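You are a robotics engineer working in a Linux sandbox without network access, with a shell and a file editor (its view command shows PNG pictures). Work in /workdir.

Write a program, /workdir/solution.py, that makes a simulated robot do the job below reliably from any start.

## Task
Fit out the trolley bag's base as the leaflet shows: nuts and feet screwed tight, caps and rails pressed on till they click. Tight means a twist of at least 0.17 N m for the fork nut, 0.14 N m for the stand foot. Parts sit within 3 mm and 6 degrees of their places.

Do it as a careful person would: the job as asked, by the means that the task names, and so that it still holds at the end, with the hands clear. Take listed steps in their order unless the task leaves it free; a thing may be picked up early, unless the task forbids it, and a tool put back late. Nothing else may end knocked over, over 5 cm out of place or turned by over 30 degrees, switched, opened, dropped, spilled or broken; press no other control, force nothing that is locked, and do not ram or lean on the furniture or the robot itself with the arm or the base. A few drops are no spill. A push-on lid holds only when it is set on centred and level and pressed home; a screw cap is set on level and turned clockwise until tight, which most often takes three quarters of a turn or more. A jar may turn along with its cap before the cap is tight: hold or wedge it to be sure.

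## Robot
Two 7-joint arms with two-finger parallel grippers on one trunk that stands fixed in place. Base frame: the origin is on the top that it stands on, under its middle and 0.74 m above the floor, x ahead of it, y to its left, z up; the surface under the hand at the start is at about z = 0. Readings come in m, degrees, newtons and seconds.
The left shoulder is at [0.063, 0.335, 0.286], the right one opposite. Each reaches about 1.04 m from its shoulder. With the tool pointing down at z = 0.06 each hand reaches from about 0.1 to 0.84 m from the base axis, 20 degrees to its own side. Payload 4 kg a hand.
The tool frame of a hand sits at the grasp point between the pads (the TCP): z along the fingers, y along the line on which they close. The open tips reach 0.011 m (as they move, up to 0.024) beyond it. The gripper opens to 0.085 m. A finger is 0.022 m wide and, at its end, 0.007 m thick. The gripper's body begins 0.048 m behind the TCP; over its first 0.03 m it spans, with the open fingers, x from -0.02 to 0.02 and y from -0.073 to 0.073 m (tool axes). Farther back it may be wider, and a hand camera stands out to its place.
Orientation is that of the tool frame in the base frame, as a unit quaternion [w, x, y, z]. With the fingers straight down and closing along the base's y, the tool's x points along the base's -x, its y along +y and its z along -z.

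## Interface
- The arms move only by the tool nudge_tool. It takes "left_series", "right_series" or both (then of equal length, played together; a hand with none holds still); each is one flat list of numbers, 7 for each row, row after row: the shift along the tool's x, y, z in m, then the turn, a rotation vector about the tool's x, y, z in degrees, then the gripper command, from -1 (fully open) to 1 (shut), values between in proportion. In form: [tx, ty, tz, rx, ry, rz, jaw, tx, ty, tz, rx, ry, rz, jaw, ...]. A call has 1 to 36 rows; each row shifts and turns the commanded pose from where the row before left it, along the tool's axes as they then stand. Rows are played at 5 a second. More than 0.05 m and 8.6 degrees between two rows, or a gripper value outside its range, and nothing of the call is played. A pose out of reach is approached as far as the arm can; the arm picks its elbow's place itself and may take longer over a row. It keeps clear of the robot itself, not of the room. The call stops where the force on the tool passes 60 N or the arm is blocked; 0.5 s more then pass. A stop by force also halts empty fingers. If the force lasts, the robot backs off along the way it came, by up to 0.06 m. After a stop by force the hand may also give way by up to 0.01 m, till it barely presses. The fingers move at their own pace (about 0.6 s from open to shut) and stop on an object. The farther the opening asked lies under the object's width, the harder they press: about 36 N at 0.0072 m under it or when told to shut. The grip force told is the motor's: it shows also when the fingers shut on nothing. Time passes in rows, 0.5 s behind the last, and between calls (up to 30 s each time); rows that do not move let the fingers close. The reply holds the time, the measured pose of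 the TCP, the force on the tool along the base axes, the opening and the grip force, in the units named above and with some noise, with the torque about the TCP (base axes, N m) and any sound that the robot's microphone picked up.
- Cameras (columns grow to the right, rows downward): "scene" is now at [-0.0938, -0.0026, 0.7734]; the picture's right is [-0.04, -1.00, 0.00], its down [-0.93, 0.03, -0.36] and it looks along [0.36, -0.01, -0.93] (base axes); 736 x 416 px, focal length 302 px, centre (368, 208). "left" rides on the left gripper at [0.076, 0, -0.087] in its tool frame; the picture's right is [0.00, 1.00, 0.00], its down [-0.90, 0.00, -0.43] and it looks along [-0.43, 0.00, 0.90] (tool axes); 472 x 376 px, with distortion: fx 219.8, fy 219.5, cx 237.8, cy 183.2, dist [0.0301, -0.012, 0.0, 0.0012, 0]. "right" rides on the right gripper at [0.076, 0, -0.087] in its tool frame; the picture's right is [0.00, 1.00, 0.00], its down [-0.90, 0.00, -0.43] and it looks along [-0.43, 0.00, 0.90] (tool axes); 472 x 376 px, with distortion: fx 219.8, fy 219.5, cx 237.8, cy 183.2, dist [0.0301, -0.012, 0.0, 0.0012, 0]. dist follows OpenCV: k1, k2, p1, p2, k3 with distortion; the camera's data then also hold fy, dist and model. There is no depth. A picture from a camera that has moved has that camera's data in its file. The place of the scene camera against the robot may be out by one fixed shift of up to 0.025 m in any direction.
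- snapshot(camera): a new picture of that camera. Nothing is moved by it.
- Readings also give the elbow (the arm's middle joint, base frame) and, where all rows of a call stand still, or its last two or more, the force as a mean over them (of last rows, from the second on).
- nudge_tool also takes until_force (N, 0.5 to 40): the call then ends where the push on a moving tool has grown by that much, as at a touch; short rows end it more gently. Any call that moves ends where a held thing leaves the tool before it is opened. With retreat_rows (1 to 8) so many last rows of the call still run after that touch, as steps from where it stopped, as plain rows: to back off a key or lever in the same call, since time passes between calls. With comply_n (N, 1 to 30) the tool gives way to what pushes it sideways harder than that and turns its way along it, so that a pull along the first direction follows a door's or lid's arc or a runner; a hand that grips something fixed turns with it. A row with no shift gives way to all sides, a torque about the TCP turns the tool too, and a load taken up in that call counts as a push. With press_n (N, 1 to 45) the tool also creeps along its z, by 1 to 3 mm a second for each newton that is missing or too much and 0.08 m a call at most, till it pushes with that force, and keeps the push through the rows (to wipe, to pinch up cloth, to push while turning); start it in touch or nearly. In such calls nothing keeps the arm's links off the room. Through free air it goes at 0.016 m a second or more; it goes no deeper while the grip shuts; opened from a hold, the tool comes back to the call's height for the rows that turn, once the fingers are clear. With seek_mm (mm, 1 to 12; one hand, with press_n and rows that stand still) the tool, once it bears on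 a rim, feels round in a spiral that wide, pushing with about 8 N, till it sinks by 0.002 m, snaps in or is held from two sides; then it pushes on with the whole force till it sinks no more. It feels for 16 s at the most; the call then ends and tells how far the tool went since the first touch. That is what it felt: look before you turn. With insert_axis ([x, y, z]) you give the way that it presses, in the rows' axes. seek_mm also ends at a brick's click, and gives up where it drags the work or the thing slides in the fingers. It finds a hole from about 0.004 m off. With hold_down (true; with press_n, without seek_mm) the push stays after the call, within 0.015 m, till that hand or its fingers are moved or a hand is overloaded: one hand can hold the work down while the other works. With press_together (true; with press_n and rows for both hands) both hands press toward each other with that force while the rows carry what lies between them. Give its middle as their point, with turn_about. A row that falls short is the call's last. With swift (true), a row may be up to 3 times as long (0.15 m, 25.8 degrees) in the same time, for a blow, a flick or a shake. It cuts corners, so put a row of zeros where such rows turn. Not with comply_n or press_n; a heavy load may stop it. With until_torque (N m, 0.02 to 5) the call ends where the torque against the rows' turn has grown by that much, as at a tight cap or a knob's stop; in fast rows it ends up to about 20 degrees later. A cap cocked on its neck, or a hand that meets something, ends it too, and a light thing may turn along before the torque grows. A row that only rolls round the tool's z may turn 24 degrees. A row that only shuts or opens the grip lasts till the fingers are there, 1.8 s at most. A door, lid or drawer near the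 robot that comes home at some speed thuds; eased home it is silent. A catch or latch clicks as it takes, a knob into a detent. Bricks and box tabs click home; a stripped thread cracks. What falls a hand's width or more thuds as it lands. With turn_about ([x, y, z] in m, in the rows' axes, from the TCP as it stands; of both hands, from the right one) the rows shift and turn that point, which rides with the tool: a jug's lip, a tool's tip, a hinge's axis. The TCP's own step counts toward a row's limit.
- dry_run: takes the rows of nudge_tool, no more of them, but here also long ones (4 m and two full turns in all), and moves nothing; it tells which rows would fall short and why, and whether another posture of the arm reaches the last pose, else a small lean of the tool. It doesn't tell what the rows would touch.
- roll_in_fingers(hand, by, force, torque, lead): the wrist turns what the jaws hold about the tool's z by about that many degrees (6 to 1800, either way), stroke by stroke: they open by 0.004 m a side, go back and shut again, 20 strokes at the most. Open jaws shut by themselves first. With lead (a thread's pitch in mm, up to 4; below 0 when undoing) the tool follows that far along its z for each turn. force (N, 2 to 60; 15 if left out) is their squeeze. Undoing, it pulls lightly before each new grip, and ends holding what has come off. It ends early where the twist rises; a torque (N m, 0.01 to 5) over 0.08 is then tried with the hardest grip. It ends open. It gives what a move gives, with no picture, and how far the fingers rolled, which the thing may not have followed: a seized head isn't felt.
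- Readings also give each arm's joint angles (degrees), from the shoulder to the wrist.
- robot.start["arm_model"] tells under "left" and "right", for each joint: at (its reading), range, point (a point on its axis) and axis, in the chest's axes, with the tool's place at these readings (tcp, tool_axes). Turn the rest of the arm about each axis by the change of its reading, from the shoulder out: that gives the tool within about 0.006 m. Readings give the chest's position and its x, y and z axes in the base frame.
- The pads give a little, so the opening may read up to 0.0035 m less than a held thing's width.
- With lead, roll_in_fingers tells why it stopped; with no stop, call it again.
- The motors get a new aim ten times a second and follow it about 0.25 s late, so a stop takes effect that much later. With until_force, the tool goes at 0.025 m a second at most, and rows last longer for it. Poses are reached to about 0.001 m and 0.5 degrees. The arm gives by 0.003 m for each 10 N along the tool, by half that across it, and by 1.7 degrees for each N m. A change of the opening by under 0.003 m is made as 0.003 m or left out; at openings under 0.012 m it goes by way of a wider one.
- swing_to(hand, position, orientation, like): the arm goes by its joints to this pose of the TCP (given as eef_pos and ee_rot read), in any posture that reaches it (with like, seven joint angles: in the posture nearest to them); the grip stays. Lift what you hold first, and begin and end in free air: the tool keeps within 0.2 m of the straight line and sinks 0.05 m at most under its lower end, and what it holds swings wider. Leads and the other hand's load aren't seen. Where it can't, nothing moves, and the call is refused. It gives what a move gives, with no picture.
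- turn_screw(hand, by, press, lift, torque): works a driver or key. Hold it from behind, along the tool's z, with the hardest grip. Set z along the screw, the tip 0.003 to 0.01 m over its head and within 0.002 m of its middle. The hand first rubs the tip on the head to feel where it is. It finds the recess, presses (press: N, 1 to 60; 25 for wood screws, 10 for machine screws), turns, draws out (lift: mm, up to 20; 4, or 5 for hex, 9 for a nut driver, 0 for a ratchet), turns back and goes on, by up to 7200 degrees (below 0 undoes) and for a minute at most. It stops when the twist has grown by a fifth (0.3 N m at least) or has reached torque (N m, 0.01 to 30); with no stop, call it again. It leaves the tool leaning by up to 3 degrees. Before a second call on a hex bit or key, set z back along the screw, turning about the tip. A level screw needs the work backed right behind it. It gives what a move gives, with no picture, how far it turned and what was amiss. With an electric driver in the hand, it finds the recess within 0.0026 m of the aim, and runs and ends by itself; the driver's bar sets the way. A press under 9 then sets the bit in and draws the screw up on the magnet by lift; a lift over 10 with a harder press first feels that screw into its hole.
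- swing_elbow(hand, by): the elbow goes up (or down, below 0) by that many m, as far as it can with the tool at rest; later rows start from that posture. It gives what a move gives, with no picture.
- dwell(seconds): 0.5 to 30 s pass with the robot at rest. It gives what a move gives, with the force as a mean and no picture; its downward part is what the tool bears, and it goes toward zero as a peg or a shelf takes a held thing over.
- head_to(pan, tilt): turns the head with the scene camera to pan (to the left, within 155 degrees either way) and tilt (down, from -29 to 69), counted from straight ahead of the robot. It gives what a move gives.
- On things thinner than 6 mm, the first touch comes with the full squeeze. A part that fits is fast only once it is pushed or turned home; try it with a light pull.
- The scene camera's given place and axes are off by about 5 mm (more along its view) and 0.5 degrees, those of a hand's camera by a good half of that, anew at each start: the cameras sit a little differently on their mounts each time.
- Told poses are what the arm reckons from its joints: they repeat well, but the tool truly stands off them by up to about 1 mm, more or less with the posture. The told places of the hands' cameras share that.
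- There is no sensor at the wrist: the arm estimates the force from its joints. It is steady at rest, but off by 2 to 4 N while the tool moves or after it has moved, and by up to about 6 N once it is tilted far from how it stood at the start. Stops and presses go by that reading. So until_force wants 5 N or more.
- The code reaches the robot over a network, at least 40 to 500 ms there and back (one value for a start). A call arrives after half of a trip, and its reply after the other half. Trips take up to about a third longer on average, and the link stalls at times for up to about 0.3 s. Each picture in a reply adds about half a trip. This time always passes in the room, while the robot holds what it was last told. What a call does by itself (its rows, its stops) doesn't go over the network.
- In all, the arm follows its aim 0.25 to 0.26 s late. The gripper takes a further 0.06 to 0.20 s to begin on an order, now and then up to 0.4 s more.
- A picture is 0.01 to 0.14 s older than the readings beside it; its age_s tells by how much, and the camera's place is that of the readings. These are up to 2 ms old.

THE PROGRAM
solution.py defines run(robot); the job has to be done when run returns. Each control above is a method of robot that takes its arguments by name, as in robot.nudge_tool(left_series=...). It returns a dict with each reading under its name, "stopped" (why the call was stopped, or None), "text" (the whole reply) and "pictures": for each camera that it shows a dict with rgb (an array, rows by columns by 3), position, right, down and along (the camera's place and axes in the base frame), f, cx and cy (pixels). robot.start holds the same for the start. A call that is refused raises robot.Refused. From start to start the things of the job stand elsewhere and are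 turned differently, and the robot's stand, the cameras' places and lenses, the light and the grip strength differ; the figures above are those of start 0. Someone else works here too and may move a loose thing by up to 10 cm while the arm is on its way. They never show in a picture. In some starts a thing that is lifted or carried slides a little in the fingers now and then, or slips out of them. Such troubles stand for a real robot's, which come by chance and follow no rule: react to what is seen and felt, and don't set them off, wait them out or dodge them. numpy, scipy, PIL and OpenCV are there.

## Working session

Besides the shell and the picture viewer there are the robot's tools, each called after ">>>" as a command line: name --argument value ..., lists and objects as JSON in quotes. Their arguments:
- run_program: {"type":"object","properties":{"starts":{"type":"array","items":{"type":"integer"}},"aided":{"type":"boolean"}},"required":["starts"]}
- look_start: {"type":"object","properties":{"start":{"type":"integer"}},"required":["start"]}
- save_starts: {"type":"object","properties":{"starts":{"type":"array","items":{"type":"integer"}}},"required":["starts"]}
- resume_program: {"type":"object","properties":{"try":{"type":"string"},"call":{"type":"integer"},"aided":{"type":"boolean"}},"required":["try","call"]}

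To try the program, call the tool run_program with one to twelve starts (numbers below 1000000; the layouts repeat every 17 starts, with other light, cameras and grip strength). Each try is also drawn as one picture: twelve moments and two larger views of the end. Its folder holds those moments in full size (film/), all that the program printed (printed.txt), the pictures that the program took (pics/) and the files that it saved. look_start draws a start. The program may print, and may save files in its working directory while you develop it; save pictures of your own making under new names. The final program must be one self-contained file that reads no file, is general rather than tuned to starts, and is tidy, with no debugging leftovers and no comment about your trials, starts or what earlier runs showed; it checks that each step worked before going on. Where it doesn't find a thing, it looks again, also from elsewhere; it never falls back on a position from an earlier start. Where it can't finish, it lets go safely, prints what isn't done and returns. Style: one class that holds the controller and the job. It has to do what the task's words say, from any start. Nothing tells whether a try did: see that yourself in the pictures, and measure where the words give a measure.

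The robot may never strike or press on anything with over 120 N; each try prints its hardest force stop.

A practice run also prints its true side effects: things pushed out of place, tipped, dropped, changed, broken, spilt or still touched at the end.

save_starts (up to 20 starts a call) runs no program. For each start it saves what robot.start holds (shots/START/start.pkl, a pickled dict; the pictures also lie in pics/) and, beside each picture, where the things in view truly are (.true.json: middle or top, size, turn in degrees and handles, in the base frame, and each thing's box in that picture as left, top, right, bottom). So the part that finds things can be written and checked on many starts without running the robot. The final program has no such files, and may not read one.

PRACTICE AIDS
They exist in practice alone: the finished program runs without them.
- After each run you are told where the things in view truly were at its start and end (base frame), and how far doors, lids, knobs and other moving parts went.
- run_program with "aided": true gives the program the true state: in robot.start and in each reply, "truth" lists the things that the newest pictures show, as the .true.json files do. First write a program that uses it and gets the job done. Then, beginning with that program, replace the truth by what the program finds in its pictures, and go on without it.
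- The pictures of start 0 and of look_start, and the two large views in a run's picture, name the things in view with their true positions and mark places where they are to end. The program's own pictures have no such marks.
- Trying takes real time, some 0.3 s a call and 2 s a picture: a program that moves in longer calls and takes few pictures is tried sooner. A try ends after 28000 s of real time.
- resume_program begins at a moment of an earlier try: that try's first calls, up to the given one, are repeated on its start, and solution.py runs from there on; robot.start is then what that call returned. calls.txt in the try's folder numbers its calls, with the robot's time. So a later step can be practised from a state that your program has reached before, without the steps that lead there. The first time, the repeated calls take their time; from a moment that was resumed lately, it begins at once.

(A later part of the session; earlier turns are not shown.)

```bash
cd /workdir && cat src/d_arm.py src/e_kit.py
```

```text
# ---------------------------------------------------------------- the arms

def other_hand(hand):
    return HANDS[hand == "left"]


def make_arm(model, chest):
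    """The arm's joint axes with all joints at zero, in the base frame."""
    undo, axes, points = pose_of(chest), [], []
    for at, point, axis in zip(model["at"], np.array(model["point"]), np.array(model["axis"])):
        axes.append(undo[:3, :3] @ unit(axis))
        points.append(carry(undo, point))
        undo = undo @ pose_of(point) @ turn(axis, -at) @ pose_of(-point)
    axes, points = np.array(axes), np.array(points)
    tool = undo @ pose_of(model["tcp"], np.array(model["tool_axes"]).T)
    return Bag(axes=axes, points=points, tool=tool, signs=np.sign(axes.sum(1)), limits=np.array(model["range"]),
               shoulder=np.r_[points[0, :2], points[1, 2]], upper=points[3, 2] - points[1, 2],
               fore=points[5, 2] - points[3, 2], wrist=tool[2, 3] - points[5, 2])


def forward(arm, joints):
    """The tool's pose, and the shoulder, elbow and wrist, at these joint angles."""
    pose, places = np.eye(4), []
    for angle, point, axis in zip(np.radians(joints), arm.points, arm.axes):
        places.append(pose[:3, :3] @ point + pose[:3, 3])
        spin = rotation(axis * angle)
        pose = pose @ pose_of(point - spin @ point, spin)
    return pose @ arm.tool, np.array(places)[1::2]


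def postures(arm, tool, swivels):
    """Joint angles and elbow places that reach the pose, with the elbow swung from straight up by each angle."""
    line = tool[:3, 3] - arm.wrist * tool[:3, 2] - arm.shoulder
    span = np.linalg.norm(line)
    if not 0.2 < span < arm.upper + arm.fore - 0.01:
        return np.zeros((0, 7)), np.zeros((0, 3))
    along = (span ** 2 + arm.upper ** 2 - arm.fore ** 2) / (2 * span)
    side = unit(np.cross(line, Z) + 1e-9)
    swivels = np.radians(swivels)[:, None]
    upper = line / span * along + math.sqrt(arm.upper ** 2 - along ** 2) * (
        np.cos(swivels) * np.cross(side, line / span) + np.sin(swivels) * side)
    found = []
    for lean in (1, -1):
        q1 = np.arctan2(lean * upper[:, 1], lean * upper[:, 0])
        q2 = lean * np.arccos(upper[:, 2] / arm.upper)
        frame = Rotation.from_euler("ZY", np.c_[q1, q2])
        fore = frame.inv().apply(line - upper)
        q3, q4 = np.arctan2(fore[:, 1], fore[:, 0]), np.arccos(fore[:, 2] / arm.fore)
        rest = (frame * Rotation.from_euler("ZY", np.c_[q3, q4])).inv().as_matrix() @ tool[:3, :3] @ arm.tool[:3, :3].T
        for bend in (1, -1):
            found.append(np.c_[q1, q2, q3, q4, np.arctan2(bend * rest[:, 1, 2], bend * rest[:, 0, 2]),
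                               bend * np.arccos(rest[:, 2, 2].clip(-1, 1)),
                               np.arctan2(bend * rest[:, 2, 1], -bend * rest[:, 2, 0])])
    return np.degrees(np.vstack(found)) * arm.signs, np.tile(arm.shoulder + upper, (4, 1))


def tip_reach(width):
    """How far the finger tips reach beyond the TCP at this opening."""
    return (math.sqrt(57.5 ** 2 - (width / MM / 2 - 5.7) ** 2) - 33) * MM


@functools.lru_cache(None)
def hand_model(millimetres):
    """The hand at this opening in the tool frame: the pieces that its camera sees, and points all over it."""
    def both_sides(half, outline):
        return [np.array([(x, side * y, z) for x in (-half, half) for y, z in outline]) * MM for side in (1, -1)]

    gap, tip = millimetres / 2, tip_reach(millimetres * MM) / MM
    knuckle = 60 + 15 * millimetres / 85
    fingers = (both_sides(11, [(gap, tip), (gap + 7.3, tip), (gap, tip - 38), (gap + 7.3, tip - 38)])
               + both_sides(8, [(gap + 7, tip - 4), (gap + 14, tip - 12), (gap + 16, tip - 45), (gap + 2, tip - 45)]))
    links = (both_sides(14, [(gap + 10, tip - 42), (gap + 31, tip - 45), (knuckle, -67), (knuckle - 8, -92), (30, -80)])
             + both_sides(19.5, [(gap, tip - 43), (gap + 15, tip - 43), (22, -66), (5, -62)]))
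    palm = [box(-16, 16, -20, 20, -80, -48), lathe([(38, -170), (38, -72), (25, -60)], sides=12)]
    fittings = [box(30, 97, -15, 15, -118, -84), box(-55, -28, -22, 22, -118, -84), box(0, 80, -44, 44, -168, -140)]
    return Bag(shape=make_shape(fingers + links + palm, spacing=100), fingers=skin(fingers, 4),
               body=skin(links + palm + fittings, 12))


# ---------------------------------------------------------------- the kit, in mm

def make_kind(name, colours, pieces, rings, rests, pinches, twins=(), round_=False, count=2, crease=50):
    """A kind of part. Rests are the directions in it that may point down; the first is that of its place.

    A pinch is a closing direction, the point between the pads, the width there, and how far the tips may pass that
    point, best first. Twins are turns that leave the part as it was; a round part also keeps under any spin.
    """
    shape = make_shape(pieces, rings, crease=crease)
    grasps = []
    for rank, (closing, point, width, depths) in enumerate(pinches):
        leans = [0] if round_ and closing[2] else np.arange(0, 360, 7.5)
        for (lesser, depth), lean in itertools.product(enumerate(depths), leans):
            along = turn(closing, lean)[:3, :3] @ (-X if closing[2] else -Z)
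            for side in (1,) if round_ else (1, -1):
                axes = np.c_[np.cross(side * closing, along), side * closing, along]
                pose = pose_of(np.array(point) * MM + along * (depth * MM - tip_reach(width * MM)), axes)
                grasps.append(Bag(pose=pose, width=width * MM, cost=rank + 0.6 * lesser))
    spins = [turn(Z, angle) for angle in (range(0, 360, 15) if round_ else (0,))]
    return Bag(name=name, shape=shape, skin=skin(pieces, 4), rests=unit(rests), grasps=grasps, round=round_, count=count,
               colours=colours, twins=np.array([twin @ spin for twin in (np.eye(4), *twins) for spin in spins]))


def on_both_sides(*pieces, axis=1):
    return [piece * np.where(np.arange(3) == axis, side, 1) for piece in pieces for side in (1, -1)]


FORK = make_kind(
    "wheel fork", "grey",
    [box(-47, 47, -19, 19, 0, 5), *on_both_sides(box(6, 40, 11.6, 19, 5, 47)),
     box(6, 9, -11.6, 11.6, 5, 9.3), box(37, 40, -11.6, 11.6, 5, 9.3)],
    [ring((-33, 0, 5), Z, 3.6), ring((23, 0, 5), Z, 4.6), ring((-33, 0, 0), -Z, 3.6), ring((23, 0, 0), -Z, 4.6),
     *(ring((23, side * y, 35), side * facing * Y, 4.5) for y, facing in ((19, 1), (11.6, -1)) for side in (1, -1))],
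    [-Z, Y, -Y, Z, (0.99, 0, 0.15), (-0.62, 0, 0.78)],
    [(Y, (23, 0, 30), 38, (10, 2)), (X, (23, 15.3, 32), 34, (8, 2)), (X, (23, -15.3, 32), 34, (8, 2))])
NUT = make_kind(
    "fork nut", "shiny", [lathe([(12.5, -4), (12.5, 8)]), lathe([(7.5, -8), (7.5, -4)])],
    [ring((0, 0, side * 8), side * Z, 2.8) for side in (1, -1)],
    [-Z, X, Z, (0.75, 0, -0.66)], [(Y, (0, 0, 2), 25, (6, 3, 0))], round_=True)
WHEEL = make_kind(
    "wheel", "dark", [lathe([(23, -10.5), (27, -7.2), (28, 0), (27, 7.2), (23, 10.5)], sides=40)],
    [ring((0, 0, side * 10.5), side * Z, radius) for side in (1, -1) for radius in (4.2, 19.2)],
    [X, -Z], [(Z, (0, 0, 0), 21, (-15,)), (Y, (0, 0, 0), 56, (4,))], twins=[turn(X, 180)], round_=True)
PIN = make_kind(
    "axle pin", "shiny", [lathe([(7, -14), (7.9, -13), (7.9, 0)]), lathe([(3.7, 0), (3.7, 47.4), (2.2, 49)], sides=20)], [],
    [X, (0.996, 0, 0.09), -Z], [(Y, (0, 0, -13.5), 16, (5, 3))], round_=True)
AXLE_CAP = make_kind(
    "axle cap", "yellow", [lathe([(9, 0), (8.9, 15.9)])], [ring((0, 0, 0), -Z, 4.1), band(11, 9)],
    [X, -Z, Z], [(Y, (0, 0, 14), 18, (2.7,)), (Y, (0, 0, 8), 18, (4, 0))], round_=True)
FOOT = make_kind(
    "stand foot", "grey", [lathe([(17, 0), (14, 62)])], [ring((0, 0, 0), -Z, 3), band(56, 14.3)],
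    [-Z, (1, 0, 0.048), Z], [(Y, (0, 0, 40), 31, (12, 5)), (Y, (0, 0, 24), 32, (6,))], round_=True)
RAIL = make_kind(
    "skid rail", "dark", [np.vstack([box(-46, 46, -9, 9, 0, 9), box(-35.6, 35.6, -9, 9, 17, 17)])],
    [ring((side * 35, 0, 0), -Z, 3.2) for side in (1, -1)],
    [-Z, Y, Z], [(Y, (0, 0, 8.5), 18, (5, 2)), (Y, (15, 0, 8.5), 18, (4,)), (Z, (0, 0, 8.5), 17, (-3,))],
    twins=[turn(Z, 180)], crease=30)
HANDLE = make_kind(
    "grab handle", "dark",
    [box(-60, 60, -11, 11, 0, 5), rounded_box(33, 9.7, 2, [(1, 23.5), (0, 24.5), (0, 32), (1.6, 33.7)]),
     *on_both_sides(box(25, 33, -8.8, 8.8, 5, 23.5), axis=0)],
    [ring((side * 48, 0, z), facing * Z, 3.6) for side in (1, -1) for z, facing in ((5, 1), (0, -1))],
    [-Z, (0, 1, 0.04), Z], [(Y, (0, 0, 28), 19.6, (10, 5)), (X, (0, 0, 24), 66, (6, 2))], twins=[turn(Z, 180)], count=1)
HANDLE_CAP = make_kind(
    "handle cap", "shiny", [lathe([(8.4, 0), (8.3, 13.9)])], [ring((0, 0, 0), -Z, 3), band(9.7, 8.4)],
    [-Z, X, Z], [(Y, (0, 0, 7), 17, (4.5, 2.5)), (Y, (0, 0, 9), 17, (1.5, 0))], round_=True)
KINDS = (FORK, NUT, WHEEL, PIN, AXLE_CAP, FOOT, RAIL, HANDLE, HANDLE_CAP)

# The pan's frame lies in the middle of its top, with x towards the leaflet; the bench is given in that frame.
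PAN_TOP, BOARD_TOP = 37 * MM, 8.8 * MM
PAN = make_shape([rounded_box(95, 140, 16, [(0, -28), (0, -3), (0.9, -0.9), (3, 0)])], spacing=5)
STUDS = make_shape([lathe([(3, 0), (3, height - 0.8), (2.2, height)], x, side * y, 16) for side in (1, -1)
                    for x, y, height in ((-66, 108, 11), (-66, 48, 14), (-2, 42, 7.3), (68, 42, 7.3), (6, 108, 21))])
FITTED_PAN = make_shape(PAN.pieces + STUDS.pieces, spacing=3)
BOARD = make_shape([box(-116, 212, -380, 380, -37, -28.2)], spacing=10)
TABLE = make_shape([box(-900, 900, -1500, 1500, -300, -37)], spacing=1000)
HOLDERS = make_shape(on_both_sides(box(-106, -55, 100, 151, -28, -8), box(55, 106, 100, 151, -28, -8),
                                   box(-34, -12, 303, 317, -28, -18), box(24, 37, 269, 301, -28, -13),
                                   box(145, 151, 152, 178, -28, -22), box(179, 185, 152, 178, -28, -22),
                                   box(58, 66, 104, 112, 0, 5)), spacing=10)
LETTERING = make_shape([box(-35, -25, -28, 28, 0, 0.1), box(-112, -99, 273, 368, -28.2, -28.1)], spacing=100)
BACKDROP = make_shape([np.vstack([box(238, 500, -285, 285, -37, -37), box(385, 500, -285, 285, 245, 245)]),
                       box(410, 500, -1200, 1200, -37, 1000), box(208, 500, -1200, -408, -37, 75),
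                       box(-130, 130, -1200, -640, -37, 30), box(100, 500, 700, 1200, -37, 150)], spacing=100)
CRADLES = [(kind, shift(x * MM, side * y * MM, z * MM) @ turn(X, side * 90)) for side in (1, -1)
           for kind, x, y, z in ((WHEEL, 165, 165, 0), (PIN, 30.5, 305.3, -11), (AXLE_CAP, -23, 318, -11.4))]
WORK_AREA = box(-340, 400, -620, 620, 0, 0)
SPARE_PLACES = np.array([(33, 0, 0), (-20, 0, 0), (62, 0, 0), (150, 0, 0), *(
    (x, side * y, 0) for side in (1, -1) for x, y in ((185, 70), (-85, 215), (20, 215), (130, 250), (130, 350)))]) * MM


def make_slots():
    """The places of the parts in the leaflet's order.

    Each has the way in, how far out along it the part is still free, and how near it must come to have caught on.
    """
    slots = []
    for kind, (x, y, z), free, caught, host in (
            (FORK, (39, 108, 0), 24, 2.8, None), (NUT, (6, 108, 14), 18, 11, FORK), (WHEEL, (62, 108, 35), 43, 4, FORK),
            (PIN, (62, 127, 35), 53, 2.5, WHEEL), (AXLE_CAP, (62, 88.5, 35), 15, 4, PIN), (FOOT, (-66, 108, 0), 14, 7.5, None),
            (RAIL, (33, 42, 0), 10, 5.5, None), (HANDLE, (-66, 0, 0), 17, 3, None), (HANDLE_CAP, (-66, 48, 5), 12, 11, HANDLE)):
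        for side in (1, -1)[:kind.count]:
            spin = turn(X, side * 90) if kind in (WHEEL, PIN, AXLE_CAP) else turn(Z, 90 * (kind is HANDLE))
            hosts = [slot for slot in slots if slot.kind is host and (slot.side == side or host.count == 1)]
            slots.append(Bag(kind=kind, side=side, pose=shift(x * MM, side * y * MM, z * MM) @ spin, free=free * MM,
                             way={PIN: -side * Y, AXLE_CAP: side * Y}.get(kind, -Z), caught=caught * MM,
                             hosts=hosts + (hosts[0].hosts if hosts else []), filled=False, done=False, tries=0, misses=0))
    return slots


@functools.lru_cache(4)
def assembly(slots, pan=True):
    """The parts in these slots as one shape, with or without the pan."""
    return make_shape(FITTED_PAN.pieces * pan + [carry(slot.pose, piece) for slot in slots for piece in slot.kind.shape.pieces],
                      spacing=3 if pan else 1.5)
```

```bash
cd /workdir && cat src/f_find.py
```

```text
# ---------------------------------------------------------------- telling parts from the bench

SURFACES = np.array([(81, 109, 95), (180, 151, 112), (203, 66, 83)], np.float32)  # mat, wood, pan
COARSE = 4


def ramp(value, low, high):
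    return np.clip((value - low) / (high - low), 0, 1)


def widened(mask, pixels):
    return cv2.dilate(mask.astype(np.uint8), cv2.getStructuringElement(cv2.MORPH_ELLIPSE, (2 * pixels + 1,) * 2)) > 0


def redness(view):
    red, green, blue = view.image.transpose(2, 0, 1)
    return ((red > 1.8 * green) & (blue > 0.85 * green)).astype(np.float32)


def spot_pan(view):
    """The pose of the red patch that has the pan's size, or None."""
    _, labels, stats, _ = cv2.connectedComponentsWithStats(redness(view).astype(np.uint8))
    for label in np.flatnonzero(stats[1:, cv2.CC_STAT_AREA] > 1000) + 1:
        points = on_level(view, np.argwhere(labels == label)[:, ::-1], PAN_TOP)[:, :2]
        centre, sides, angle = cv2.minAreaRect(points.astype(np.float32))
        if np.abs(np.sort(sides) - (PAN.high - PAN.low)[:2]).sum() < 0.05:
            return shift(*centre, PAN_TOP) @ turn(Z, (angle + 90 * (sides[0] > sides[1]) + 90) % 180 - 90)
    return None


def levelled(pan):
    return shift(*pan[:2, 3], PAN_TOP) @ turn(Z, heading(pan[:3, 0]))


def draw(canvas, shape, pixels):
    """Fills the shape's pieces, given the pixels of all its corners."""
    for piece in np.split((pixels * 16).round().astype(np.int32), np.cumsum([len(piece) for piece in shape.pieces[:-1]], dtype=int)):
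        cv2.fillConvexPoly(canvas, cv2.convexHull(piece), 1, cv2.LINE_8, 4)
    return canvas


def silhouette(view, shape, pose):
    canvas, corners = np.zeros(view.image.shape[:2], np.uint8), carry(pose, shape.corners)
    if ((corners - view.pose[:3, 3]) @ view.pose[:3, 2]).max() > 0.02:
        draw(canvas, shape, project(view, corners))
    return canvas > 0


def read_colours(view, pan):
    """Marks where the view is blocked, and how much each pixel differs from the bare bench."""
    height, width = view.image.shape[:2]
    grid = np.mgrid[:height // COARSE, :width // COARSE][::-1].reshape(2, -1).T * COARSE + (COARSE - 1) / 2
    eye, rays = view.pose[:3, 3], unit(rays_through(view, grid))

    def hit(shape, pose=pan):
        return first_hit(shape, carry(inverse(pose), eye), rays @ pose[:3, :3])

    def picture(mask):
        return cv2.resize(mask.reshape(height // COARSE, -1).astype(np.float32), (width, height)) > 0.3

    ground = carry(inverse(pan), on_level(view, grid, 0))[:, :2]
    blocked = ((ground < WORK_AREA.min(0)[:2]) | (ground > WORK_AREA.max(0)[:2])).any(1)
    for solid in ((BACKDROP, pan), *view.hands):
        blocked |= np.isfinite(hit(*solid))
    for start, end, radius in view.links:
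        balls = np.linspace(start, end, 2 + int(np.linalg.norm(end - start) / 0.025)) - eye
        blocked |= ((balls ** 2).sum(1) - np.maximum(rays @ balls.T, 0) ** 2 < (radius - 0.007) ** 2).any(1)
    view.blind = widened(picture(blocked), 3).astype(np.uint8)
    on_pan, on_holders = hit(PAN), hit(HOLDERS)
    view.busy = (widened(picture((on_holders < on_pan) | np.isfinite(hit(LETTERING))), 2)
                 | widened(silhouette(view, STUDS, pan), 3))
    surface = np.where(on_pan < on_holders, 2, np.isfinite(np.minimum(hit(BOARD), on_pan)).astype(int))
    smooth = cv2.GaussianBlur(view.image, (0, 0), 0.7)
    shown = ~blocked if (~blocked).sum() > 50 else np.ones(len(grid), bool)
    smooth /= np.median(sample(smooth, grid[shown]) / SURFACES[surface[shown]], axis=0).clip(0.2).astype(np.float32)
    near = [widened(picture(surface == k), 5) for k in range(3)]
    difference = np.full((height, width), 9, np.float32)
    palette = [(SURFACES[0], near[0], 0.4), (SURFACES[1], near[1], 0.5)]
    palette += [(SURFACES[2] + sheen, near[2], 0.25) for sheen in (-20, 0, 25)]
    palette += [(SURFACES[2] + share * (SURFACES[k] - SURFACES[2]), near[2] & near[k], 0.4)
                for k in (0, 1) for share in (0.25, 0.5, 0.75)]
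    for colour, where, shade in palette:
        light = np.clip(smooth[where] @ colour / (colour @ colour), shade, 1.4)[:, None]
        off = np.linalg.norm(smooth[where] / light - colour, axis=1) / np.linalg.norm(colour)
        difference[where] = np.minimum(difference[where], off)
    view.matter, view.tone = ramp(difference, 0.045, 0.105).astype(np.float32), smooth
    view.likeness = {kind.colours: likeness(view, kind.colours) for kind in KINDS}


def likeness(view, colours):
    """For each pixel, from -1 to 1, whether it may show a part of these colours."""
    red, green, blue = view.tone.transpose(2, 0, 1)
    yellow = ramp(1 - blue / (green + 8), 0.4, 0.55) * ramp(green / (red + 8), 0.5, 0.65)
    bright = (red + green + blue) / 3
    fitting = {"yellow": yellow, "shiny": (1 - yellow) * ramp(bright, 25, 75), "grey": (1 - yellow) * ramp(bright, 5, 45) * ramp(bright, 220, 160),
               "dark": (1 - yellow) * ramp(bright, 150, 80)}[colours]
    bare = 0.35 if colours == "shiny" else 1
    return (view.matter * (1.5 * fitting - 0.5) - bare * (1 - view.matter)).astype(np.float32)


def weigh(view, others):
    """Prepares the view's evidence for parts beyond those that are known."""
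    taken = np.zeros(view.blind.shape, bool)
    for shape, pose in others:
        taken |= silhouette(view, shape, pose)
    view.trust = (np.where(view.busy, 0.3, 1) * (view.blind == 0) * ~widened(taken, 2)).astype(np.float32)
    view.evidence = {colours: like * view.trust for colours, like in view.likeness.items()}


def ground_under(pan, points):
    x, y = carry(inverse(pan), points)[:, :2].T
    inside = [(x > shape.low[0]) & (x < shape.high[0]) & (y > shape.low[1]) & (y < shape.high[1]) for shape in (PAN, BOARD)]
    return np.select(inside, (PAN_TOP, BOARD_TOP), 0)


def settled(kind, rest, pose, pan):
    """The pose let down on the bench on that rest, tipping over the board's edge where its middle lies beyond it."""
    middle = carry(pose, kind.skin.mean(0))
    pose = pose_of(middle) @ aligning(pose[:3, :3] @ rest, -Z) @ pose_of(-middle) @ pose
    x, y = carry(inverse(pan), middle)[:2]
    edges = [(x - BOARD.high[0], Y), (BOARD.low[0] - x, -Y), (y - BOARD.high[1], -X), (BOARD.low[1] - y, X)]
    hinge, best = pan[:3, :3] @ max(edges, key=lambda edge: edge[0])[1], None
    for angle in range(0, 56, 2):
        tipped = pose_of(middle) @ turn(hinge, angle) @ pose_of(-middle) @ pose
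        points = carry(tipped, kind.skin)
        lift = (ground_under(pan, points) - points[:, 2]).max()
        if best and lift > best[0] + 0.2 * MM:
            break
        if not best or lift < best[0] - 0.02 * MM:
            best = lift, moved(tipped, Z * lift)
    return best[1]


def stances(kind, rest):
    """The part on this rest at all headings, its middle over the origin."""
    base = aligning(rest, -Z)
    base[:3, 3] = -carry(base, kind.shape.middle)
    base[2, 3] -= carry(base, kind.shape.corners)[:, 2].min()
    poses = [turn(Z, yaw) @ base for yaw in range(0, 360, 15)]
    half = any(apart(poses[0] @ twin, poses[12])[1] < 5 for twin in kind.twins)
    return poses[:1] if kind.round and abs(rest[2]) == 1 else poses[:12] if half else poses


def screen(views, place, kinds, reach):
    """Slides each stance's shadow over the views' evidence near the place; yields the best scores and poses."""
    cell = 2 * MM
    half, moves = 60, round(reach / cell)
    steps = np.arange(-half - moves, half + moves + 1) * cell
    plane = place + np.stack(np.meshgrid(steps, steps, 0), -1).reshape(-1, 3)
    flattened = []
    for view in views:
        pixels = project(view, plane).reshape(len(steps), -1, 2)
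        inside = in_frame(view, pixels, 0)
        flattened.append({colours: sample(evidence, pixels) * inside for colours, evidence in view.evidence.items()})
    for kind in kinds:
        for rest in kind.rests:
            tried = []
            for stance in stances(kind, rest):
                corners, total = carry(stance, kind.shape.corners), 0
                for view, flat in zip(views, flattened):
                    eye = view.pose[:3, 3] - place
                    shadow = (eye + (corners - eye) * (eye[2] / np.maximum(eye[2] - corners[:, 2:], 0.01)))[:, :2]
                    shadow = np.clip(shadow / cell + half, 0, 2 * half)
                    (left, top), (right, bottom) = shadow.min(0).astype(int), shadow.max(0).astype(int) + 1
                    template = draw(np.zeros((bottom - top, right - left), np.float32), kind.shape, shadow - (left, top))
                    total += cv2.matchTemplate(flat[kind.colours][top:bottom + 2 * moves, left:right + 2 * moves],
                                               template, cv2.TM_CCORR)
                _, score, _, (x, y) = cv2.minMaxLoc(total)
                tried.append((score, moved(stance, place + np.array([x - moves, y - moves, 0]) * cell)))
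            while tried:
                score, pose = max(tried, key=lambda entry: entry[0])
                yield score, kind, rest, pose
                tried = [entry for entry in tried if apart(entry[1], pose)[1] > (40 if kind.shape.radius < 0.02 else 130)]


def pixel_size(view, point):
    return np.linalg.norm(point - view.pose[:3, 3]) / view.focal[0]


def scored(fit, kind, views):
    """Adds how well the fitted part explains the views."""
    fit.kind, fit.area, fit.cover = kind, 1e-9, 0
    for view in views:
        inside = silhouette(view, kind.shape, fit.pose)
        fit.area += view.trust[inside].sum()
        fit.cover += view.evidence[kind.colours][inside].sum()
    fit.score = fit.cover + 12 * (fit.agreed - 0.4 * fit.length)
    return fit


def plausible(fit):
    return fit.cover > max(0.15, 0.85 - fit.share) * fit.area and fit.share > 0.35 and fit.score > 60


def examine(kind, pose, views, pan, others, rest=None, spreads=(10, 10, 1, 0.7, 0.7, 15), slack=0.008, rounds=2):
    """Fits a part near the pose; given a rest, it lies on the bench with that side down."""
    middle = carry(pose, kind.shape.middle)
    reach = np.clip(slack / min(pixel_size(view, middle) for view in views), 3, 14)
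    for _ in range(rounds):
        if rest is not None:
            pose = settled(kind, rest, pose, pan)
        fit = refine(kind.shape, pose, views, (reach, max(2, reach / 2)), (pose, stiffness(spreads)), others)
        pose, reach = fit.pose, max(2, reach / 3)
    fit.rest = rest
    return scored(fit, kind, views)


def identify(views, place, pan, others, kinds=KINDS, reach=0.036):
    """The fits of the parts that may lie near the place."""
    def best_first(fits):
        return sorted(fits, key=lambda fit: -fit.score)

    place = np.r_[place[:2], ground_under(pan, [place])]
    ranked = sorted(screen(views, place, kinds, reach), key=lambda entry: -entry[0])
    rough = best_first(examine(kind, pose, views, pan, others, rest, slack=kind.shape.radius / 6 + 0.002, rounds=1)
                       for score, kind, rest, pose in ranked[:30] if score > 0.55 * ranked[0][0] > 0)
    fits = [examine(fit.kind, fit.pose, views, pan, others, fit.rest, slack=0.003) for fit in rough[:7]]
    for fit in fits:
        fit.score -= 0.12 * abs(fit.score) * (fit.rest @ fit.kind.rests[0] < 0.99)
    for kind, pose in CRADLES:
        if kind in kinds and np.linalg.norm(carry(pan @ pose, kind.shape.middle)[:2] - place[:2]) < reach + 0.01:
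            fits.append(examine(kind, pan @ pose, views, pan, others, spreads=(1, 3, 0.5, 1, 1, 2)))
            fits[-1].score *= 1.5
    for fit in best_first(fits)[:2]:
        points = carry(fit.pose, fit.kind.skin)
        props = [(HOLDERS, pan), (STUDS, pan), *others[1:]]
        if fit.share < 0.65 and (np.ptp(ground_under(pan, np.vstack([points + 0.004 * way for way in (X, -X, Y, -Y)]))) > 0
                                 or any(gap_to(*prop, points, 0.004) < 0.004 for prop in props)
                                 or any(along_segment(a, b, points).min() < radius + 0.004 for a, b, radius in views[0].links)):
            fits.append(examine(fit.kind, fit.pose, views, pan, others, spreads=(5, 5, 4, 15, 15, 15), rounds=3))
            fits[-1].score -= 0.1 * abs(fits[-1].score) + 80
    return fits


def visible(view, points, others):
    """Which of the points the view shows."""
    pixels = project(view, points)
    seen = in_frame(view, pixels) & (sample(view.blind, pixels) == 0)
    for shape, pose in others:
        eye = carry(inverse(pose), view.pose[:3, 3])
        seen &= first_hit(shape, eye, carry(inverse(pose), points) - eye) > 0.995
    return seen


def blobs(view, pan):
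    """The places where the view shows matter that no known part explains, the largest first."""
    mask = cv2.morphologyEx((view.matter * view.trust > 0.5).astype(np.uint8), cv2.MORPH_OPEN, np.ones((3, 3), np.uint8))
    depth = cv2.distanceTransform(mask, cv2.DIST_L2, 3)
    count, labels = cv2.connectedComponents(mask)
    inland = ~widened(np.pad(view.blind[1:-1, 1:-1], 1, constant_values=1), 7)
    found = []
    for label in np.flatnonzero(np.bincount(labels[inland], minlength=count)[1:] >= 12) + 1:
        pixels = np.argwhere(labels == label)[:, ::-1]
        depths = depth[labels == label]
        core = pixels[depths.argmax()]
        level = ground_under(pan, on_level(view, core, PAN_TOP + 0.008))[0]
        if level < PAN_TOP:
            level = min(BOARD_TOP, ground_under(pan, on_level(view, core, BOARD_TOP + 0.01))[0])
        points = on_level(view, pixels, level + 0.012)
        size = pixel_size(view, points[depths.argmax()])
        near = points[np.linalg.norm(points - points[depths.argmax()], axis=1) < 0.045]
        if depths.max() * size > 3 * MM and len(near) * size ** 2 > 90 * MM ** 2:
            found.append((len(near) * size ** 2, near.mean(0)))
    return [place for _, place in sorted(found, key=lambda entry: -entry[0])]


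def righting_angle(kind, rest, towards):
    """How far the part may be tipped off this rest, towards a direction in it, and still surely fall back."""
    downs = np.array([turn(np.cross(rest, towards), angle)[:3, :3] @ rest for angle in range(0, 70, 2)])
    heights = ((kind.skin - kind.skin.mean(0)) @ downs.T).max(0)
    return 2 * np.argmax(np.diff(heights[3:], append=0) < 0) - 2
```

```bash
cd /workdir && cat src/g_job.py
```

```text
# ---------------------------------------------------------------- the controller and the job

OPEN = 0.085
TRAVEL_HEIGHT = 0.125
APPROACH = 0.055
MAX_LEAN = 58
TOUCH = 6
TIGHT = {NUT: 0.25, FOOT: 0.2}
CAMERA = pose_of((0.0763, 0, -0.0866), np.array([[0, 1, 0], [-0.9028, 0, -0.4301], [-0.4301, 0, 0.9028]]).T)
MAST = [(np.array(a), np.array(b), radius) for a, b, radius in (
    ((0, 0, 0), (0, 0, 0.05), 0.055), ((0.045, 0, 0.125), (-0.08, 0, 0.1), 0.047), ((0, 0, 0.13), (-0.17, 0, 0.7), 0.04))]
RETRIES = np.array([(0, 0), (0, 0), (1.5, 0), (-1.5, 0), (0, 1.5), (0, -1.5), (3, 0), (-3, 0)]) * MM
CELLS = np.mgrid[-0.33:0.24:0.02, -0.61:0.62:0.02, 0:1].T[0]


class Stuck(Exception):
    """A step that didn't work."""


class Fitter:
    def __init__(self, robot):
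        self.robot = robot
        self.state = dict(robot.start)
        self.arms = {hand: make_arm(robot.start["arm_model"][hand], robot.start["chest position"]) for hand in HANDS}
        self.jaws = dict.fromkeys(HANDS, OPEN)
        self.aims = {hand: self.tool(hand) for hand in HANDS}
        self.parked = set()
        self.resting = {hand: self.links(hand, self.ranked_postures(hand, self.park_pose(hand))[0][1]) for hand in HANDS}
        self.mounts = {camera: np.eye(4) for camera in (*HANDS, "scene")}
        self.offsets = {hand: (self.tool(hand) @ CAMERA)[:3, 3] - robot.start["pictures"][hand]["position"] for hand in HANDS}
        self.pan = None
        self.slots = make_slots()
        self.parts = []
        self.unseen = np.ones(CELLS.shape[:2])
        self.held = None
        self.clicks = 0

    # ------------------------------------------------------------ talking to the robot

    def call(self, control, **arguments):
        try:
            reply = getattr(self.robot, control)(**arguments)
        except self.robot.Refused as refusal:
            raise Stuck(str(refusal)) from None
        self.state.update(reply)
        self.clicks += bool(re.search(r"heard:.*(snap|click)", reply["text"]))
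        if self.held and self.width(self.held.hand) < self.held.width - 0.008:
            self.lose()
        return reply

    def lose(self):
        held, self.held = self.held, None
        self.aims[held.hand] = self.tool(held.hand)
        self.suspect(self.tool(held.hand)[:3, 3])
        raise Stuck(f"the {held.kind.name} slipped out of the fingers")

    def tool(self, hand):
        return pose_of(self.state[hand + "_eef_pos"], Rotation.from_quat(np.roll(self.state[hand + "_ee_rot"], -1)).as_matrix())

    def joints(self, hand):
        return np.array(self.state[hand + "_joint angles"])

    def width(self, hand):
        return self.state[hand + "_gripper_width"]

    def note_aim(self, hand, pose):
        """Notes where the arm is told to be, which is finer than its readings unless it didn't get there."""
        distance, angle = apart(pose, self.tool(hand))
        self.aims[hand] = pose if distance < 3 * MM and angle < 2 else self.tool(hand)

    def play(self, hand, rows, **options):
        """Plays rows of a shift, a turn and an opening."""
        self.parked.discard(hand)
        for first in range(0, len(rows), 36):
            batch = np.array(rows[first:first + 36], float)
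            self.jaws[hand] = batch[-1, 6]
            batch[:, 6] = np.clip(1 - 2 * batch[:, 6] / OPEN, -1, 1)
            reply = self.call("nudge_tool", **{hand + "_series": batch.ravel().tolist()}, **options)
            if reply["stopped"]:
                break
        return reply

    def slide(self, hand, goal, step=0.025, opening=None, **options):
        """Moves in a straight line; returns why it stopped short, if it did."""
        start = self.aims[hand]
        change = inverse(start) @ goal
        spin = rotation_vector(change)
        count = max(1, math.ceil(max(np.linalg.norm(change[:3, 3]) / step, np.degrees(np.linalg.norm(spin)) / 8)))
        opening = self.jaws[hand] if opening is None else opening
        stopped = self.play(hand, [[*rotation(-spin * k / count) @ change[:3, 3] / count, *np.degrees(spin) / count, opening]
                                   for k in range(count)], **options)["stopped"]
        way = twist_between(start, goal)
        got = twist_between(start, self.tool(hand))[:3] @ way[:3] / (way[:3] @ way[:3] + 1e-12)
        self.note_aim(hand, twisted(start, way * got) if stopped else goal)
        return stopped

    def feel(self, hand, goal, step=0.005):
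        """Moves in a straight line till something is touched; returns how far short of the goal it ends."""
        way = unit(goal[:3, 3] - self.aims[hand][:3, 3])
        self.slide(hand, goal, step, until_force=TOUCH)
        return (goal[:3, 3] - self.tool(hand)[:3, 3]) @ way

    def press(self, hand, force):
        self.play(hand, [[0] * 7] * 5, press_n=force)
        self.aims[hand] = self.aims[hand] @ shift(z=(inverse(self.aims[hand]) @ self.tool(hand))[2, 3])

    def grip(self, hand, opening):
        return self.play(hand, [[0] * 6 + [opening]])

    # ------------------------------------------------------------ what is in the way

    def things(self, but=None):
        """The shapes and poses of the loose and the mounted parts."""
        return ([(part.kind.shape, part.pose) for part in self.parts if part is not but]
                + [(slot.kind.shape, self.pan @ slot.pose) for slot in self.slots if slot.filled and slot is not but])

    def obstacles(self, but=None):
        bench = () if self.pan is None else (TABLE, PAN, STUDS, BOARD, HOLDERS)
        return [(shape, self.pan) for shape in bench] + self.things(but)

    def links(self, hand, joints):
        """The arm as capsules from its foot to its finger tips."""
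        tool, (shoulder, elbow, wrist) = forward(self.arms[hand], joints)
        return [(shoulder * (1, 1, 0), shoulder, 0.055), (shoulder, elbow, 0.055), (elbow, wrist, 0.05),
                (wrist, carry(tool, -0.15 * Z), 0.045), (carry(tool, (0.015, 0, -0.13)), carry(tool, -0.04 * Z), 0.085)]

    def has_room(self, points, obstacles, gap):
        """Whether the points keep that far from all the obstacles."""
        points = points[points[:, 2] < TRAVEL_HEIGHT + gap]
        if not len(points):
            return True
        low, high = points.min(0), points.max(0)
        for shape, pose in obstacles:
            middle = carry(pose, shape.middle)
            if np.linalg.norm(middle - middle.clip(low, high)) < shape.radius + gap and gap_to(shape, pose, points, gap) < gap:
                return False
        return True

    def hand_has_room(self, tool, opening, obstacles, gap, back=0.0):
        """Whether the hand keeps that gap at the pose, and on its way there from farther back."""
        model, way = hand_model(round(opening / MM)), np.arange(0, back + MM, APPROACH / 3)[:, None, None] * Z
        return all(self.has_room(carry(tool, (points - way).reshape(-1, 3)), obstacles, gap + spare)
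                   for points, spare in ((model.fingers, 0), (model.body, 0.003)))

    def arm_is_clear(self, hand, joints, other_links, body):
        """Whether the arm and these points of its hand keep off the robot itself and the furniture."""
        def near_furniture(points, gap):
            return self.pan is not None and gap_to(BACKDROP, self.pan, points, gap) < gap

        own = self.links(hand, joints)
        if near_furniture(body, 0.015) or any(along_segment(a, b, body).min() < radius + 0.006
                                              for a, b, radius in MAST + other_links + own[:2]):
            return False
        for index, (start, end, thickness) in enumerate(own[1:4]):
            spine = np.linspace(start, end, 8)
            if spine[:, 2].min() < thickness + (0.06 if index == 2 else TRAVEL_HEIGHT) or near_furniture(spine, 0.07):
                return False
            others = MAST + other_links + own[:1] * (index == 2)
            if any(along_segment(a, b, spine).min() < radius + thickness + 0.01 for a, b, radius in others):
                return False
        return True

    def ranked_postures(self, hand, tool, start=None):
        """(cost, joints) of the postures that reach the pose, easiest first; the way from `start` counts too."""
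        arm, swivels = self.arms[hand], np.arange(-60.0, 61, 15)
        joints = postures(arm, tool, swivels)[0]
        spare = np.minimum(joints - arm.limits[:, 0], arm.limits[:, 1] - joints)
        cost = (np.resize(np.abs(swivels), len(joints)) / 15 + np.abs(joints[:, [2, 4]]).sum(1) / 60
                + (np.maximum(0, (20, 20, 20, 8, 20, 15, 20) - spare) / 4).sum(1))
        if start is not None:
            cost += np.abs(joints - start).max(1, initial=0) / 40
        return [(cost[k], joints[k]) for k in np.argsort(cost) if spare[k].min() > 1.5]

    def posture(self, hand, tool, opening, start=None, within=360):
        """The easiest posture for the pose that keeps clear, as (cost, joints), or None."""
        body = carry(tool, hand_model(round(opening / MM)).body)
        for cost, joints in self.ranked_postures(hand, tool, start)[:3]:
            if ((start is None or np.abs(joints - start).max() < within)
                    and self.arm_is_clear(hand, joints, self.resting[other_hand(hand)], body)):
                return cost, joints
        return None

    def outline(self, hand):
        """Points on the hand and what it holds, in the tool frame."""
        model = hand_model(round(self.width(hand) / MM))
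        load = [carry(self.held.in_hand, self.held.kind.skin)] if self.held and self.held.hand == hand else []
        return np.vstack([model.body, model.fingers[::4], *load])

    # ------------------------------------------------------------ getting about

    def raised(self, hand, tool, height=TRAVEL_HEIGHT):
        return moved(tool, Z * max(0, height - carry(tool, self.outline(hand))[:, 2].min()))

    def swing_is_clear(self, hand, end):
        start, points, other = self.joints(hand), self.outline(hand), other_hand(hand)
        other_links, obstacles = self.links(other, self.joints(other)), self.obstacles()
        for joints in np.linspace(start, end, 2 + int(np.abs(end - start).max() / 5))[1:]:
            cloud = carry(forward(self.arms[hand], joints)[0], points)
            if (cloud[:, 2].min() < 0.09 or not self.has_room(cloud, obstacles, 0.015)
                    or not self.arm_is_clear(hand, joints, other_links, cloud)):
                return False
        return True

    def swing(self, hand, goal, like=None):
        """Swings to the pose if the way is clear, into a posture like the given one."""
        for _, joints in self.ranked_postures(hand, goal, self.joints(hand) if like is None else like)[:5]:
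            if (like is None or np.abs(joints - like).max() < 100) and self.swing_is_clear(hand, joints):
                self.parked.discard(hand)
                held = self.held
                try:
                    self.call("swing_to", hand=hand, position=goal[:3, 3].tolist(), like=joints.tolist(),
                              orientation=np.roll(Rotation.from_matrix(goal[:3, :3]).as_quat(), 1).tolist())
                except Stuck:
                    if held is not self.held:
                        raise
                    continue
                self.note_aim(hand, goal)
                return apart(self.tool(hand), goal)[0] < 0.01
        return False

    def lift(self, hand, height=TRAVEL_HEIGHT):
        lifted = self.raised(hand, self.aims[hand], height)
        if apart(lifted, self.aims[hand])[0] > 0.004 and self.ranked_postures(hand, lifted):
            self.slide(hand, lifted)

    def travel(self, hand, goal, like=None, make_way=True):
        """Lifts the hand clear, takes it over and lets it down to the pose."""
        if make_way:
            self.park(other_hand(hand))
        for height in TRAVEL_HEIGHT + np.array([0, 0.05, 0.12]):
            self.lift(hand, height)
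            if self.swing(hand, self.raised(hand, goal, height), like):
                break
        else:
            stops = [shift(x, SIDES[hand] * y, 0.32) @ pointing_down(yaw)
                     for x, y in ((0.42, 0.3), (0.35, 0.05)) for yaw in (180, 90, -90)]
            if not any(self.swing(hand, stop) and self.swing(hand, self.raised(hand, goal), like) for stop in stops):
                raise Stuck(f"the {hand} hand finds no clear way")
        if apart(self.tool(hand), goal)[0] > 0.004:
            self.slide(hand, goal)

    def park_pose(self, hand):
        return shift(0.27, SIDES[hand] * 0.58, 0.33) @ pointing_down(SIDES[hand] * -60)

    def park(self, hand):
        if hand not in self.parked:
            self.travel(hand, self.park_pose(hand), make_way=False)
            self.parked.add(hand)
```

```bash
cd /workdir && cat src/h_see.py
```

```text
    # ------------------------------------------------------------ taking pictures

    def shoot(self, camera):
        picture = self.call("snapshot", camera=camera)["pictures"][camera]
        view = make_view({**picture, "position": picture["position"] + self.offsets.get(camera, 0 * Z)}, self.mounts[camera])
        view.tool = self.tool(camera) if camera in HANDS else None
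        view.hands = [(hand_model(round(self.width(hand) / MM)).shape, self.tool(hand)) for hand in HANDS]
        if self.held:
            view.hands.append((self.held.kind.shape, self.tool(self.held.hand) @ self.held.in_hand))
        view.links = MAST + [link for hand in HANDS for link in self.links(hand, self.joints(hand))[:5 - (hand == camera)]]
        return view

    def look(self, camera):
        view = self.shoot(camera)
        read_colours(view, self.pan)
        return view

    def in_sight(self, hand, joints, target):
        """Whether the robot itself leaves the hand's camera a free line to the target."""
        line = np.linspace((forward(self.arms[hand], joints)[0] @ CAMERA)[:3, 3], target, 20)
        return all(along_segment(a, b, line).min() > radius - 0.005
                   for a, b, radius in MAST + self.resting[other_hand(hand)] + self.links(hand, joints)[:3])

    def look_at(self, hands, target, distance, options):
        """Looks at the target from the easiest of the options, (cost, yaw, pitch); returns the view, or None."""
        best, sight_line = None, CAMERA[:3, :3] @ unit((0, -0.33, 1))
        for (cost, yaw, pitch), hand in itertools.product(sorted(options), hands):
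            cost += 3 * (other_hand(hand) not in self.parked)
            tool = pose_of(target) @ pointing_down(yaw, pitch) @ pose_of(-distance * sight_line - CAMERA[:3, 3])
            if (best and cost > best[0]) or not self.hand_has_room(tool, OPEN, self.obstacles(), 0.03):
                continue
            reach = self.posture(hand, tool, OPEN, self.joints(hand))
            if (reach and (not best or cost + reach[0] < best[0]) and self.in_sight(hand, reach[1], target)
                    and self.posture(hand, self.raised(hand, tool), OPEN, reach[1], 60)):
                best = cost + reach[0], hand, tool, reach[1]
        if not best:
            return None
        _, hand, tool, joints = best
        if self.jaws[hand] < OPEN:
            self.lift(hand)
            self.grip(hand, OPEN)
        try:
            self.travel(hand, tool, joints)
        except Stuck:
            return None
        return self.look(hand)

    def overlook(self, hand, pose, like):
        """Looks at where the hand is to go, from higher up and from the side."""
        vantages = [self.raised(hand, pose @ shift(y=sideways)) for sideways in (0.05, -0.05)]
        vantages.sort(key=lambda vantage: apart(vantage, self.tool(hand))[0])
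        free = [vantage for vantage in vantages if self.posture(hand, vantage, OPEN, like, 70)]
        self.travel(hand, free[0] if free else self.raised(hand, pose), like)
        return self.look(hand)

    def descend(self, hand, pose):
        above = self.raised(hand, pose)
        if apart(above, pose)[0] > 0.02:
            self.slide(hand, above)
        self.slide(hand, pose, 0.018)

    # ------------------------------------------------------------ finding the pan

    def find_pan(self):
        """Finds the pan roughly with the scene camera, turning the head if need be."""
        pan, tilt = self.state["head pan, tilt"]
        for turned in (0, 20, -20):
            if turned:
                self.call("head_to", pan=pan + turned, tilt=tilt)
            pose = spot_pan(self.shoot("scene"))
            if pose is not None:
                self.pan = pose
                return
        raise Stuck("the pan is not in sight")

    def calibrate(self, hand):
        """Finds the pan and how the hand's camera sits, from views all round; returns the pan's pose and the views."""
        side, facing = SIDES[hand], heading(self.pan[:3, 3] - self.arms[hand].shoulder)
        close = [self.look_at([hand], self.pan[:3, 3], 0.24, [
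            (abs(more) / 15 + abs(steeper) / 10, facing + side * yaw + more, pitch + steeper)
            for more in range(-45, 46, 15) for steeper in (0, -10, 10)]) for yaw, pitch in ((-60, 0), (-150, 15), (-240, -10))]
        wide = [self.look_at([hand], carry(self.pan, (x, side * y, -0.027)), 0.33, [
            (abs(pitch - 10) / 15, yaw, pitch) for yaw in range(0, 360, 30) for pitch in (-20, -5, 10, 25)])
            for x, y in ((0.1, 0.32), (-0.15, 0.2))]
        close, views = [view for view in close if view], [view for view in close + wide if view]
        if len(close) < 2:
            raise Stuck(f"the {hand} hand gets no view of the pan")
        belief, camera = (self.pan, stiffness((30, 30, 0.2, 0.05, 0.05, 5))), stiffness((2.5, 2.5, 5, 0.3, 0.3, 0.3))
        for view in views:
            view.matter = redness(view)
        fit = refine(PAN, self.pan, close, (30, 20, 12, 6), belief, camera=camera)
        for view in views:
            view.pose = view.told @ fit.mount
        fit = refine(PAN, fit.pose, views, (8, 4, 3, 2), belief, camera=camera)
        for view in views:
            view.matter = 1 - view.matter
        fit = refine(FITTED_PAN, fit.pose, views, (3, 2, 2), belief, camera=camera)
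        if fit.share < 0.4:
            raise Stuck(f"the {hand} hand's camera doesn't make out the pan")
        self.mounts[hand] = fit.mount
        return fit.pose, views

    def survey(self):
        """Finds the pan and the parts that lie in plain view."""
        for hand in HANDS:
            self.park(hand)
        self.find_pan()
        scene, pans, views = self.look("scene"), [], []
        for hand in HANDS:
            pan, seen = self.calibrate(hand)
            self.pan, pans, views = levelled(pan), pans + [pan], views + seen
        self.pan = levelled(np.mean(pans, axis=0))
        fixed, camera = (self.pan, stiffness([0.01] * 6)), stiffness((15, 15, 15, 0.5, 0.5, 0.5))
        scene.matter = redness(scene)
        refine(PAN, self.pan, [scene], (16, 8, 4, 2), fixed, camera=camera)
        scene.matter = None
        self.mounts["scene"] = refine(make_shape(PAN.pieces + BOARD.pieces, spacing=5), self.pan, [scene], (4, 2, 2), fixed,
                                      camera=camera).mount
        for view in (*views, scene):
            read_colours(view, self.pan)
        self.study([*views, scene])

    def sight_pan(self, slot, views):
        """The pan's pose as these views of a slot show it."""
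        near = tuple(other for other in self.slots
                     if other.done and other is not slot and apart(other.pose, slot.pose)[0] < 0.1)
        others = [(part.kind.shape, part.pose) for part in self.parts] + [
            (other.kind.shape, self.pan @ other.pose) for other in self.slots if other.filled and other not in near]
        red = [Bag(**{**vars(view), "matter": redness(view)}) for view in views]
        fit = max((refine(assembly(near), self.pan, red, reaches, (self.pan, stiffness((3, 3, 0.6, 0.1, 0.1, 1))), others)
                   for reaches in ((3, 2, 2), (12, 6, 3, 2))), key=lambda fit: fit.share - apart(fit.pose, self.pan)[0] / 0.1)
        self.log("  pan share", fit.share, fit.length)  #D
        if fit.share < 0.35:
            self.find_pan()
            raise Stuck("the pan isn't where it was")
        self.pan = levelled(fit.pose)
        if slot.kind in (WHEEL, PIN, AXLE_CAP):
            belief = fit.pose, stiffness((0.5, 0.5, 0.3, 0.05, 0.05, 0.2))
            plain = [Bag(**{**vars(view), "matter": None}) for view in views]
            fit = refine(assembly(tuple(slot.hosts), False), fit.pose, plain, (3, 2), belief, others)
        return fit.pose

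    def standoff(self, slot, pan, views):
        """How far the views show the slot's part to stand out of its seat; None if it isn't there."""
        seat, way = pan @ slot.pose, pan[:3, :3] @ slot.way
        others = [(other.kind.shape, pan @ other.pose) for other in self.slots if other.filled and other is not slot]
        hold, plain = stiffness((0.6, 0.6, 0.6, 1, 1, 1)), [Bag(**{**vars(view), "matter": None}) for view in views]
        fits = [refine(slot.kind.shape, start, plain, (2, 2), (start, hold), others)
                for start in (moved(seat, -way * out) for out in np.arange(0, 15, 2) * MM)]
        self.log("  standoff", np.array([fit.share for fit in fits]), fits[0].length)  #D
        best = max(fits, key=lambda fit: fit.share + 0.05 * (fit is fits[0]))
        return (seat[:3, 3] - best.pose[:3, 3]) @ way if best.share > 0.3 else None

    def sight_held(self, views):
        """Finds anew how the part lies between the fingers, where it may have slid down."""
        held, view = self.held, views[-1]
        riding = [Bag(**{**vars(view), "pose": inverse(view.tool) @ view.pose, "blind": None, "matter": None})]
        fingers = [(hand_model(round(self.width(held.hand) / MM)).shape, np.eye(4))]
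        down = unit(-view.tool[2, :3] * (1, 0, 1) + 1e-6 * Z)
        fits = [refine(held.kind.shape, held.in_hand, riding, (3, 2, 2), (held.in_hand, stiffness((0.7, 0.5, 0.4, 0.3, 1, 0.5))), fingers)]
        for slid in (0.002, 0.005, 0.008):
            start = moved(held.in_hand, down * slid)
            fits.append(refine(held.kind.shape, start, riding, (4, 2, 2),
                               (start, stiffness((0.7, 0.5, 3, 0.3, 4, 0.5), aligning(Z, down))), fingers))
        best = max(fits, key=lambda fit: fit.share)
        self.log("  held share", np.array([fit.share for fit in fits]), fits[0].length)  #D
        if best.share > 0.4 and apart(best.pose, held.in_hand)[0] > 2 * MM and best.share > fits[0].share - 0.02:
            held.in_hand = best.pose
            return best.pose
        return fits[0].pose

    # ------------------------------------------------------------ finding the parts

    def lacking(self, kind):
        return (kind.count - sum(part.kind is kind for part in self.parts)
                - sum(slot.kind is kind and slot.filled for slot in self.slots))

    def showing(self, views, points, but=None):
        """The finest views that show most of the points, weighed for what lies there, and what may hide it."""
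        middle, things = points.mean(0), self.things(but)
        others = [(PAN, self.pan)] + [(shape, pose) for shape, pose in things
                                      if np.linalg.norm(carry(pose, shape.middle) - middle) < 0.15]
        views = sorted((view for view in views if visible(view, points, others).mean() > 0.55),
                       key=lambda view: pixel_size(view, middle))[:3]
        views = [view for view in views if pixel_size(view, middle) < 2.2 * pixel_size(views[0], middle)]
        for view in views:
            weigh(view, things)
        return views, others

    def recognise(self, views, place, reach, kinds=KINDS):
        """Adds the part that lies near the place, if there is one."""
        views, others = self.showing(views, place + 0.01 * np.array([0 * X, X, -X, Y, -Y]))
        kinds = [kind for kind in kinds if any(slot.kind is kind and not slot.filled for slot in self.slots)]
        fits = identify(views, place, self.pan, others, kinds, reach) if views and kinds else []
        part = max(fits, key=lambda fit: fit.score * (1 if self.lacking(fit.kind) > 0 else 0.85), default=None)
        if part and plausible(part):
            part.grain, part.visited, part.failures = pixel_size(views[0], place), False, 0
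            self.parts.append(part)

    def recheck(self, part, views, closely):
        """Sees whether the part still lies as known, and learns more of it from finer views."""
        middle = carry(part.pose, part.kind.shape.middle)
        shown, others = self.showing(views, carry(part.pose, part.kind.skin[::3]), part)
        if not shown:
            return
        grain = pixel_size(shown[0], middle)
        if not closely or grain > 0.7 * part.grain:
            fit = examine(part.kind, part.pose, shown, self.pan, others, part.rest, slack=0.005)
            if plausible(fit) and fit.share > min(0.55, part.share - 0.15) and grain < 1.2 * part.grain:
                vars(part).update(vars(fit))
                return
            if grain >= 1.2 * part.grain and fit.cover > 0:
                return
        self.parts.remove(part)
        self.recognise(views, middle, 0.016)

    def study(self, views, closely=False):
        """Brings what is known of the loose parts up to date."""
        for part in list(self.parts):
            self.recheck(part, views, closely)
        for kind, pose in CRADLES:
            place = carry(self.pan @ pose, kind.shape.middle)
            if self.lacking(kind) > 0 and all(np.linalg.norm(carry(part.pose, part.kind.shape.middle) - place) > 0.02
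                                              for part in self.parts):
                self.recognise(views, place, 0.004, [kind])
        tried = []
        for view in views:
            while True:
                weigh(view, self.things())
                places = [place for place in blobs(view, self.pan) if all(np.linalg.norm(place - old) > 0.015 for old in tried)]
                if not places:
                    break
                tried.append(places[0])
                self.recognise(views, places[0], 0.036)
        cells = self.cells()
        for view in views:
            seen = visible(view, cells, [(PAN, self.pan)] + self.things())
            missed = ramp(np.linalg.norm(cells - view.pose[:3, 3], axis=1) / view.focal[0], 0.8 * MM, 4.5 * MM).clip(0.05)
            self.unseen *= np.where(seen, missed, 1).reshape(self.unseen.shape)

    def cells(self):
        cells = carry(self.pan, CELLS.reshape(-1, 3))
        return np.c_[cells[:, :2], ground_under(self.pan, cells) + 0.01]

    def suspect(self, place):
        """Notes that a part may now lie anywhere, most likely near the place."""
        distance = np.linalg.norm((self.cells() - place)[:, :2], axis=1).reshape(self.unseen.shape)
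        self.unseen += 0.2 + 3 / (1 + (distance / 0.1) ** 2)

    def search(self, kind):
        """Looks about till all the parts of the kind are known, first at doubtful parts, then at unseen places."""
        for turn_number in range(14):
            if self.lacking(kind) <= 0:
                return
            if turn_number % 5 == 0:
                self.study([self.look("scene")])
                continue
            cells = self.cells()
            likely = np.clip(1 - np.linalg.norm(np.maximum(np.abs(CELLS - (-0.03, 0, 0)) - (0.24, 0.46, 0), 0), axis=2) / 0.2, 0.1, 1)
            chances = cv2.GaussianBlur(self.unseen * likely, (0, 0), 2).ravel()
            leads = [(chances.max(), cells[chances.argmax()], None)]
            leads += [(2 if self.lacking(part.kind) < 0 else 0.1 * (part.grain > MM), carry(part.pose, part.kind.shape.middle), part)
                      for part in self.parts if not part.visited]
            _, place, part = max(leads, key=lambda lead: lead[0])
            if part:
                part.visited = True
            else:
                self.unseen *= np.where(np.linalg.norm(cells - place, axis=1) < 0.06, 0.4, 1).reshape(self.unseen.shape)
            view = self.look_at(HANDS, place, 0.2 if part else 0.26, [
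                (abs(pitch) / 12, yaw, pitch) for yaw in range(0, 360, 30) for pitch in (-35, -15, 0, 20)])
            if view:
                self.study([view], closely=True)
```

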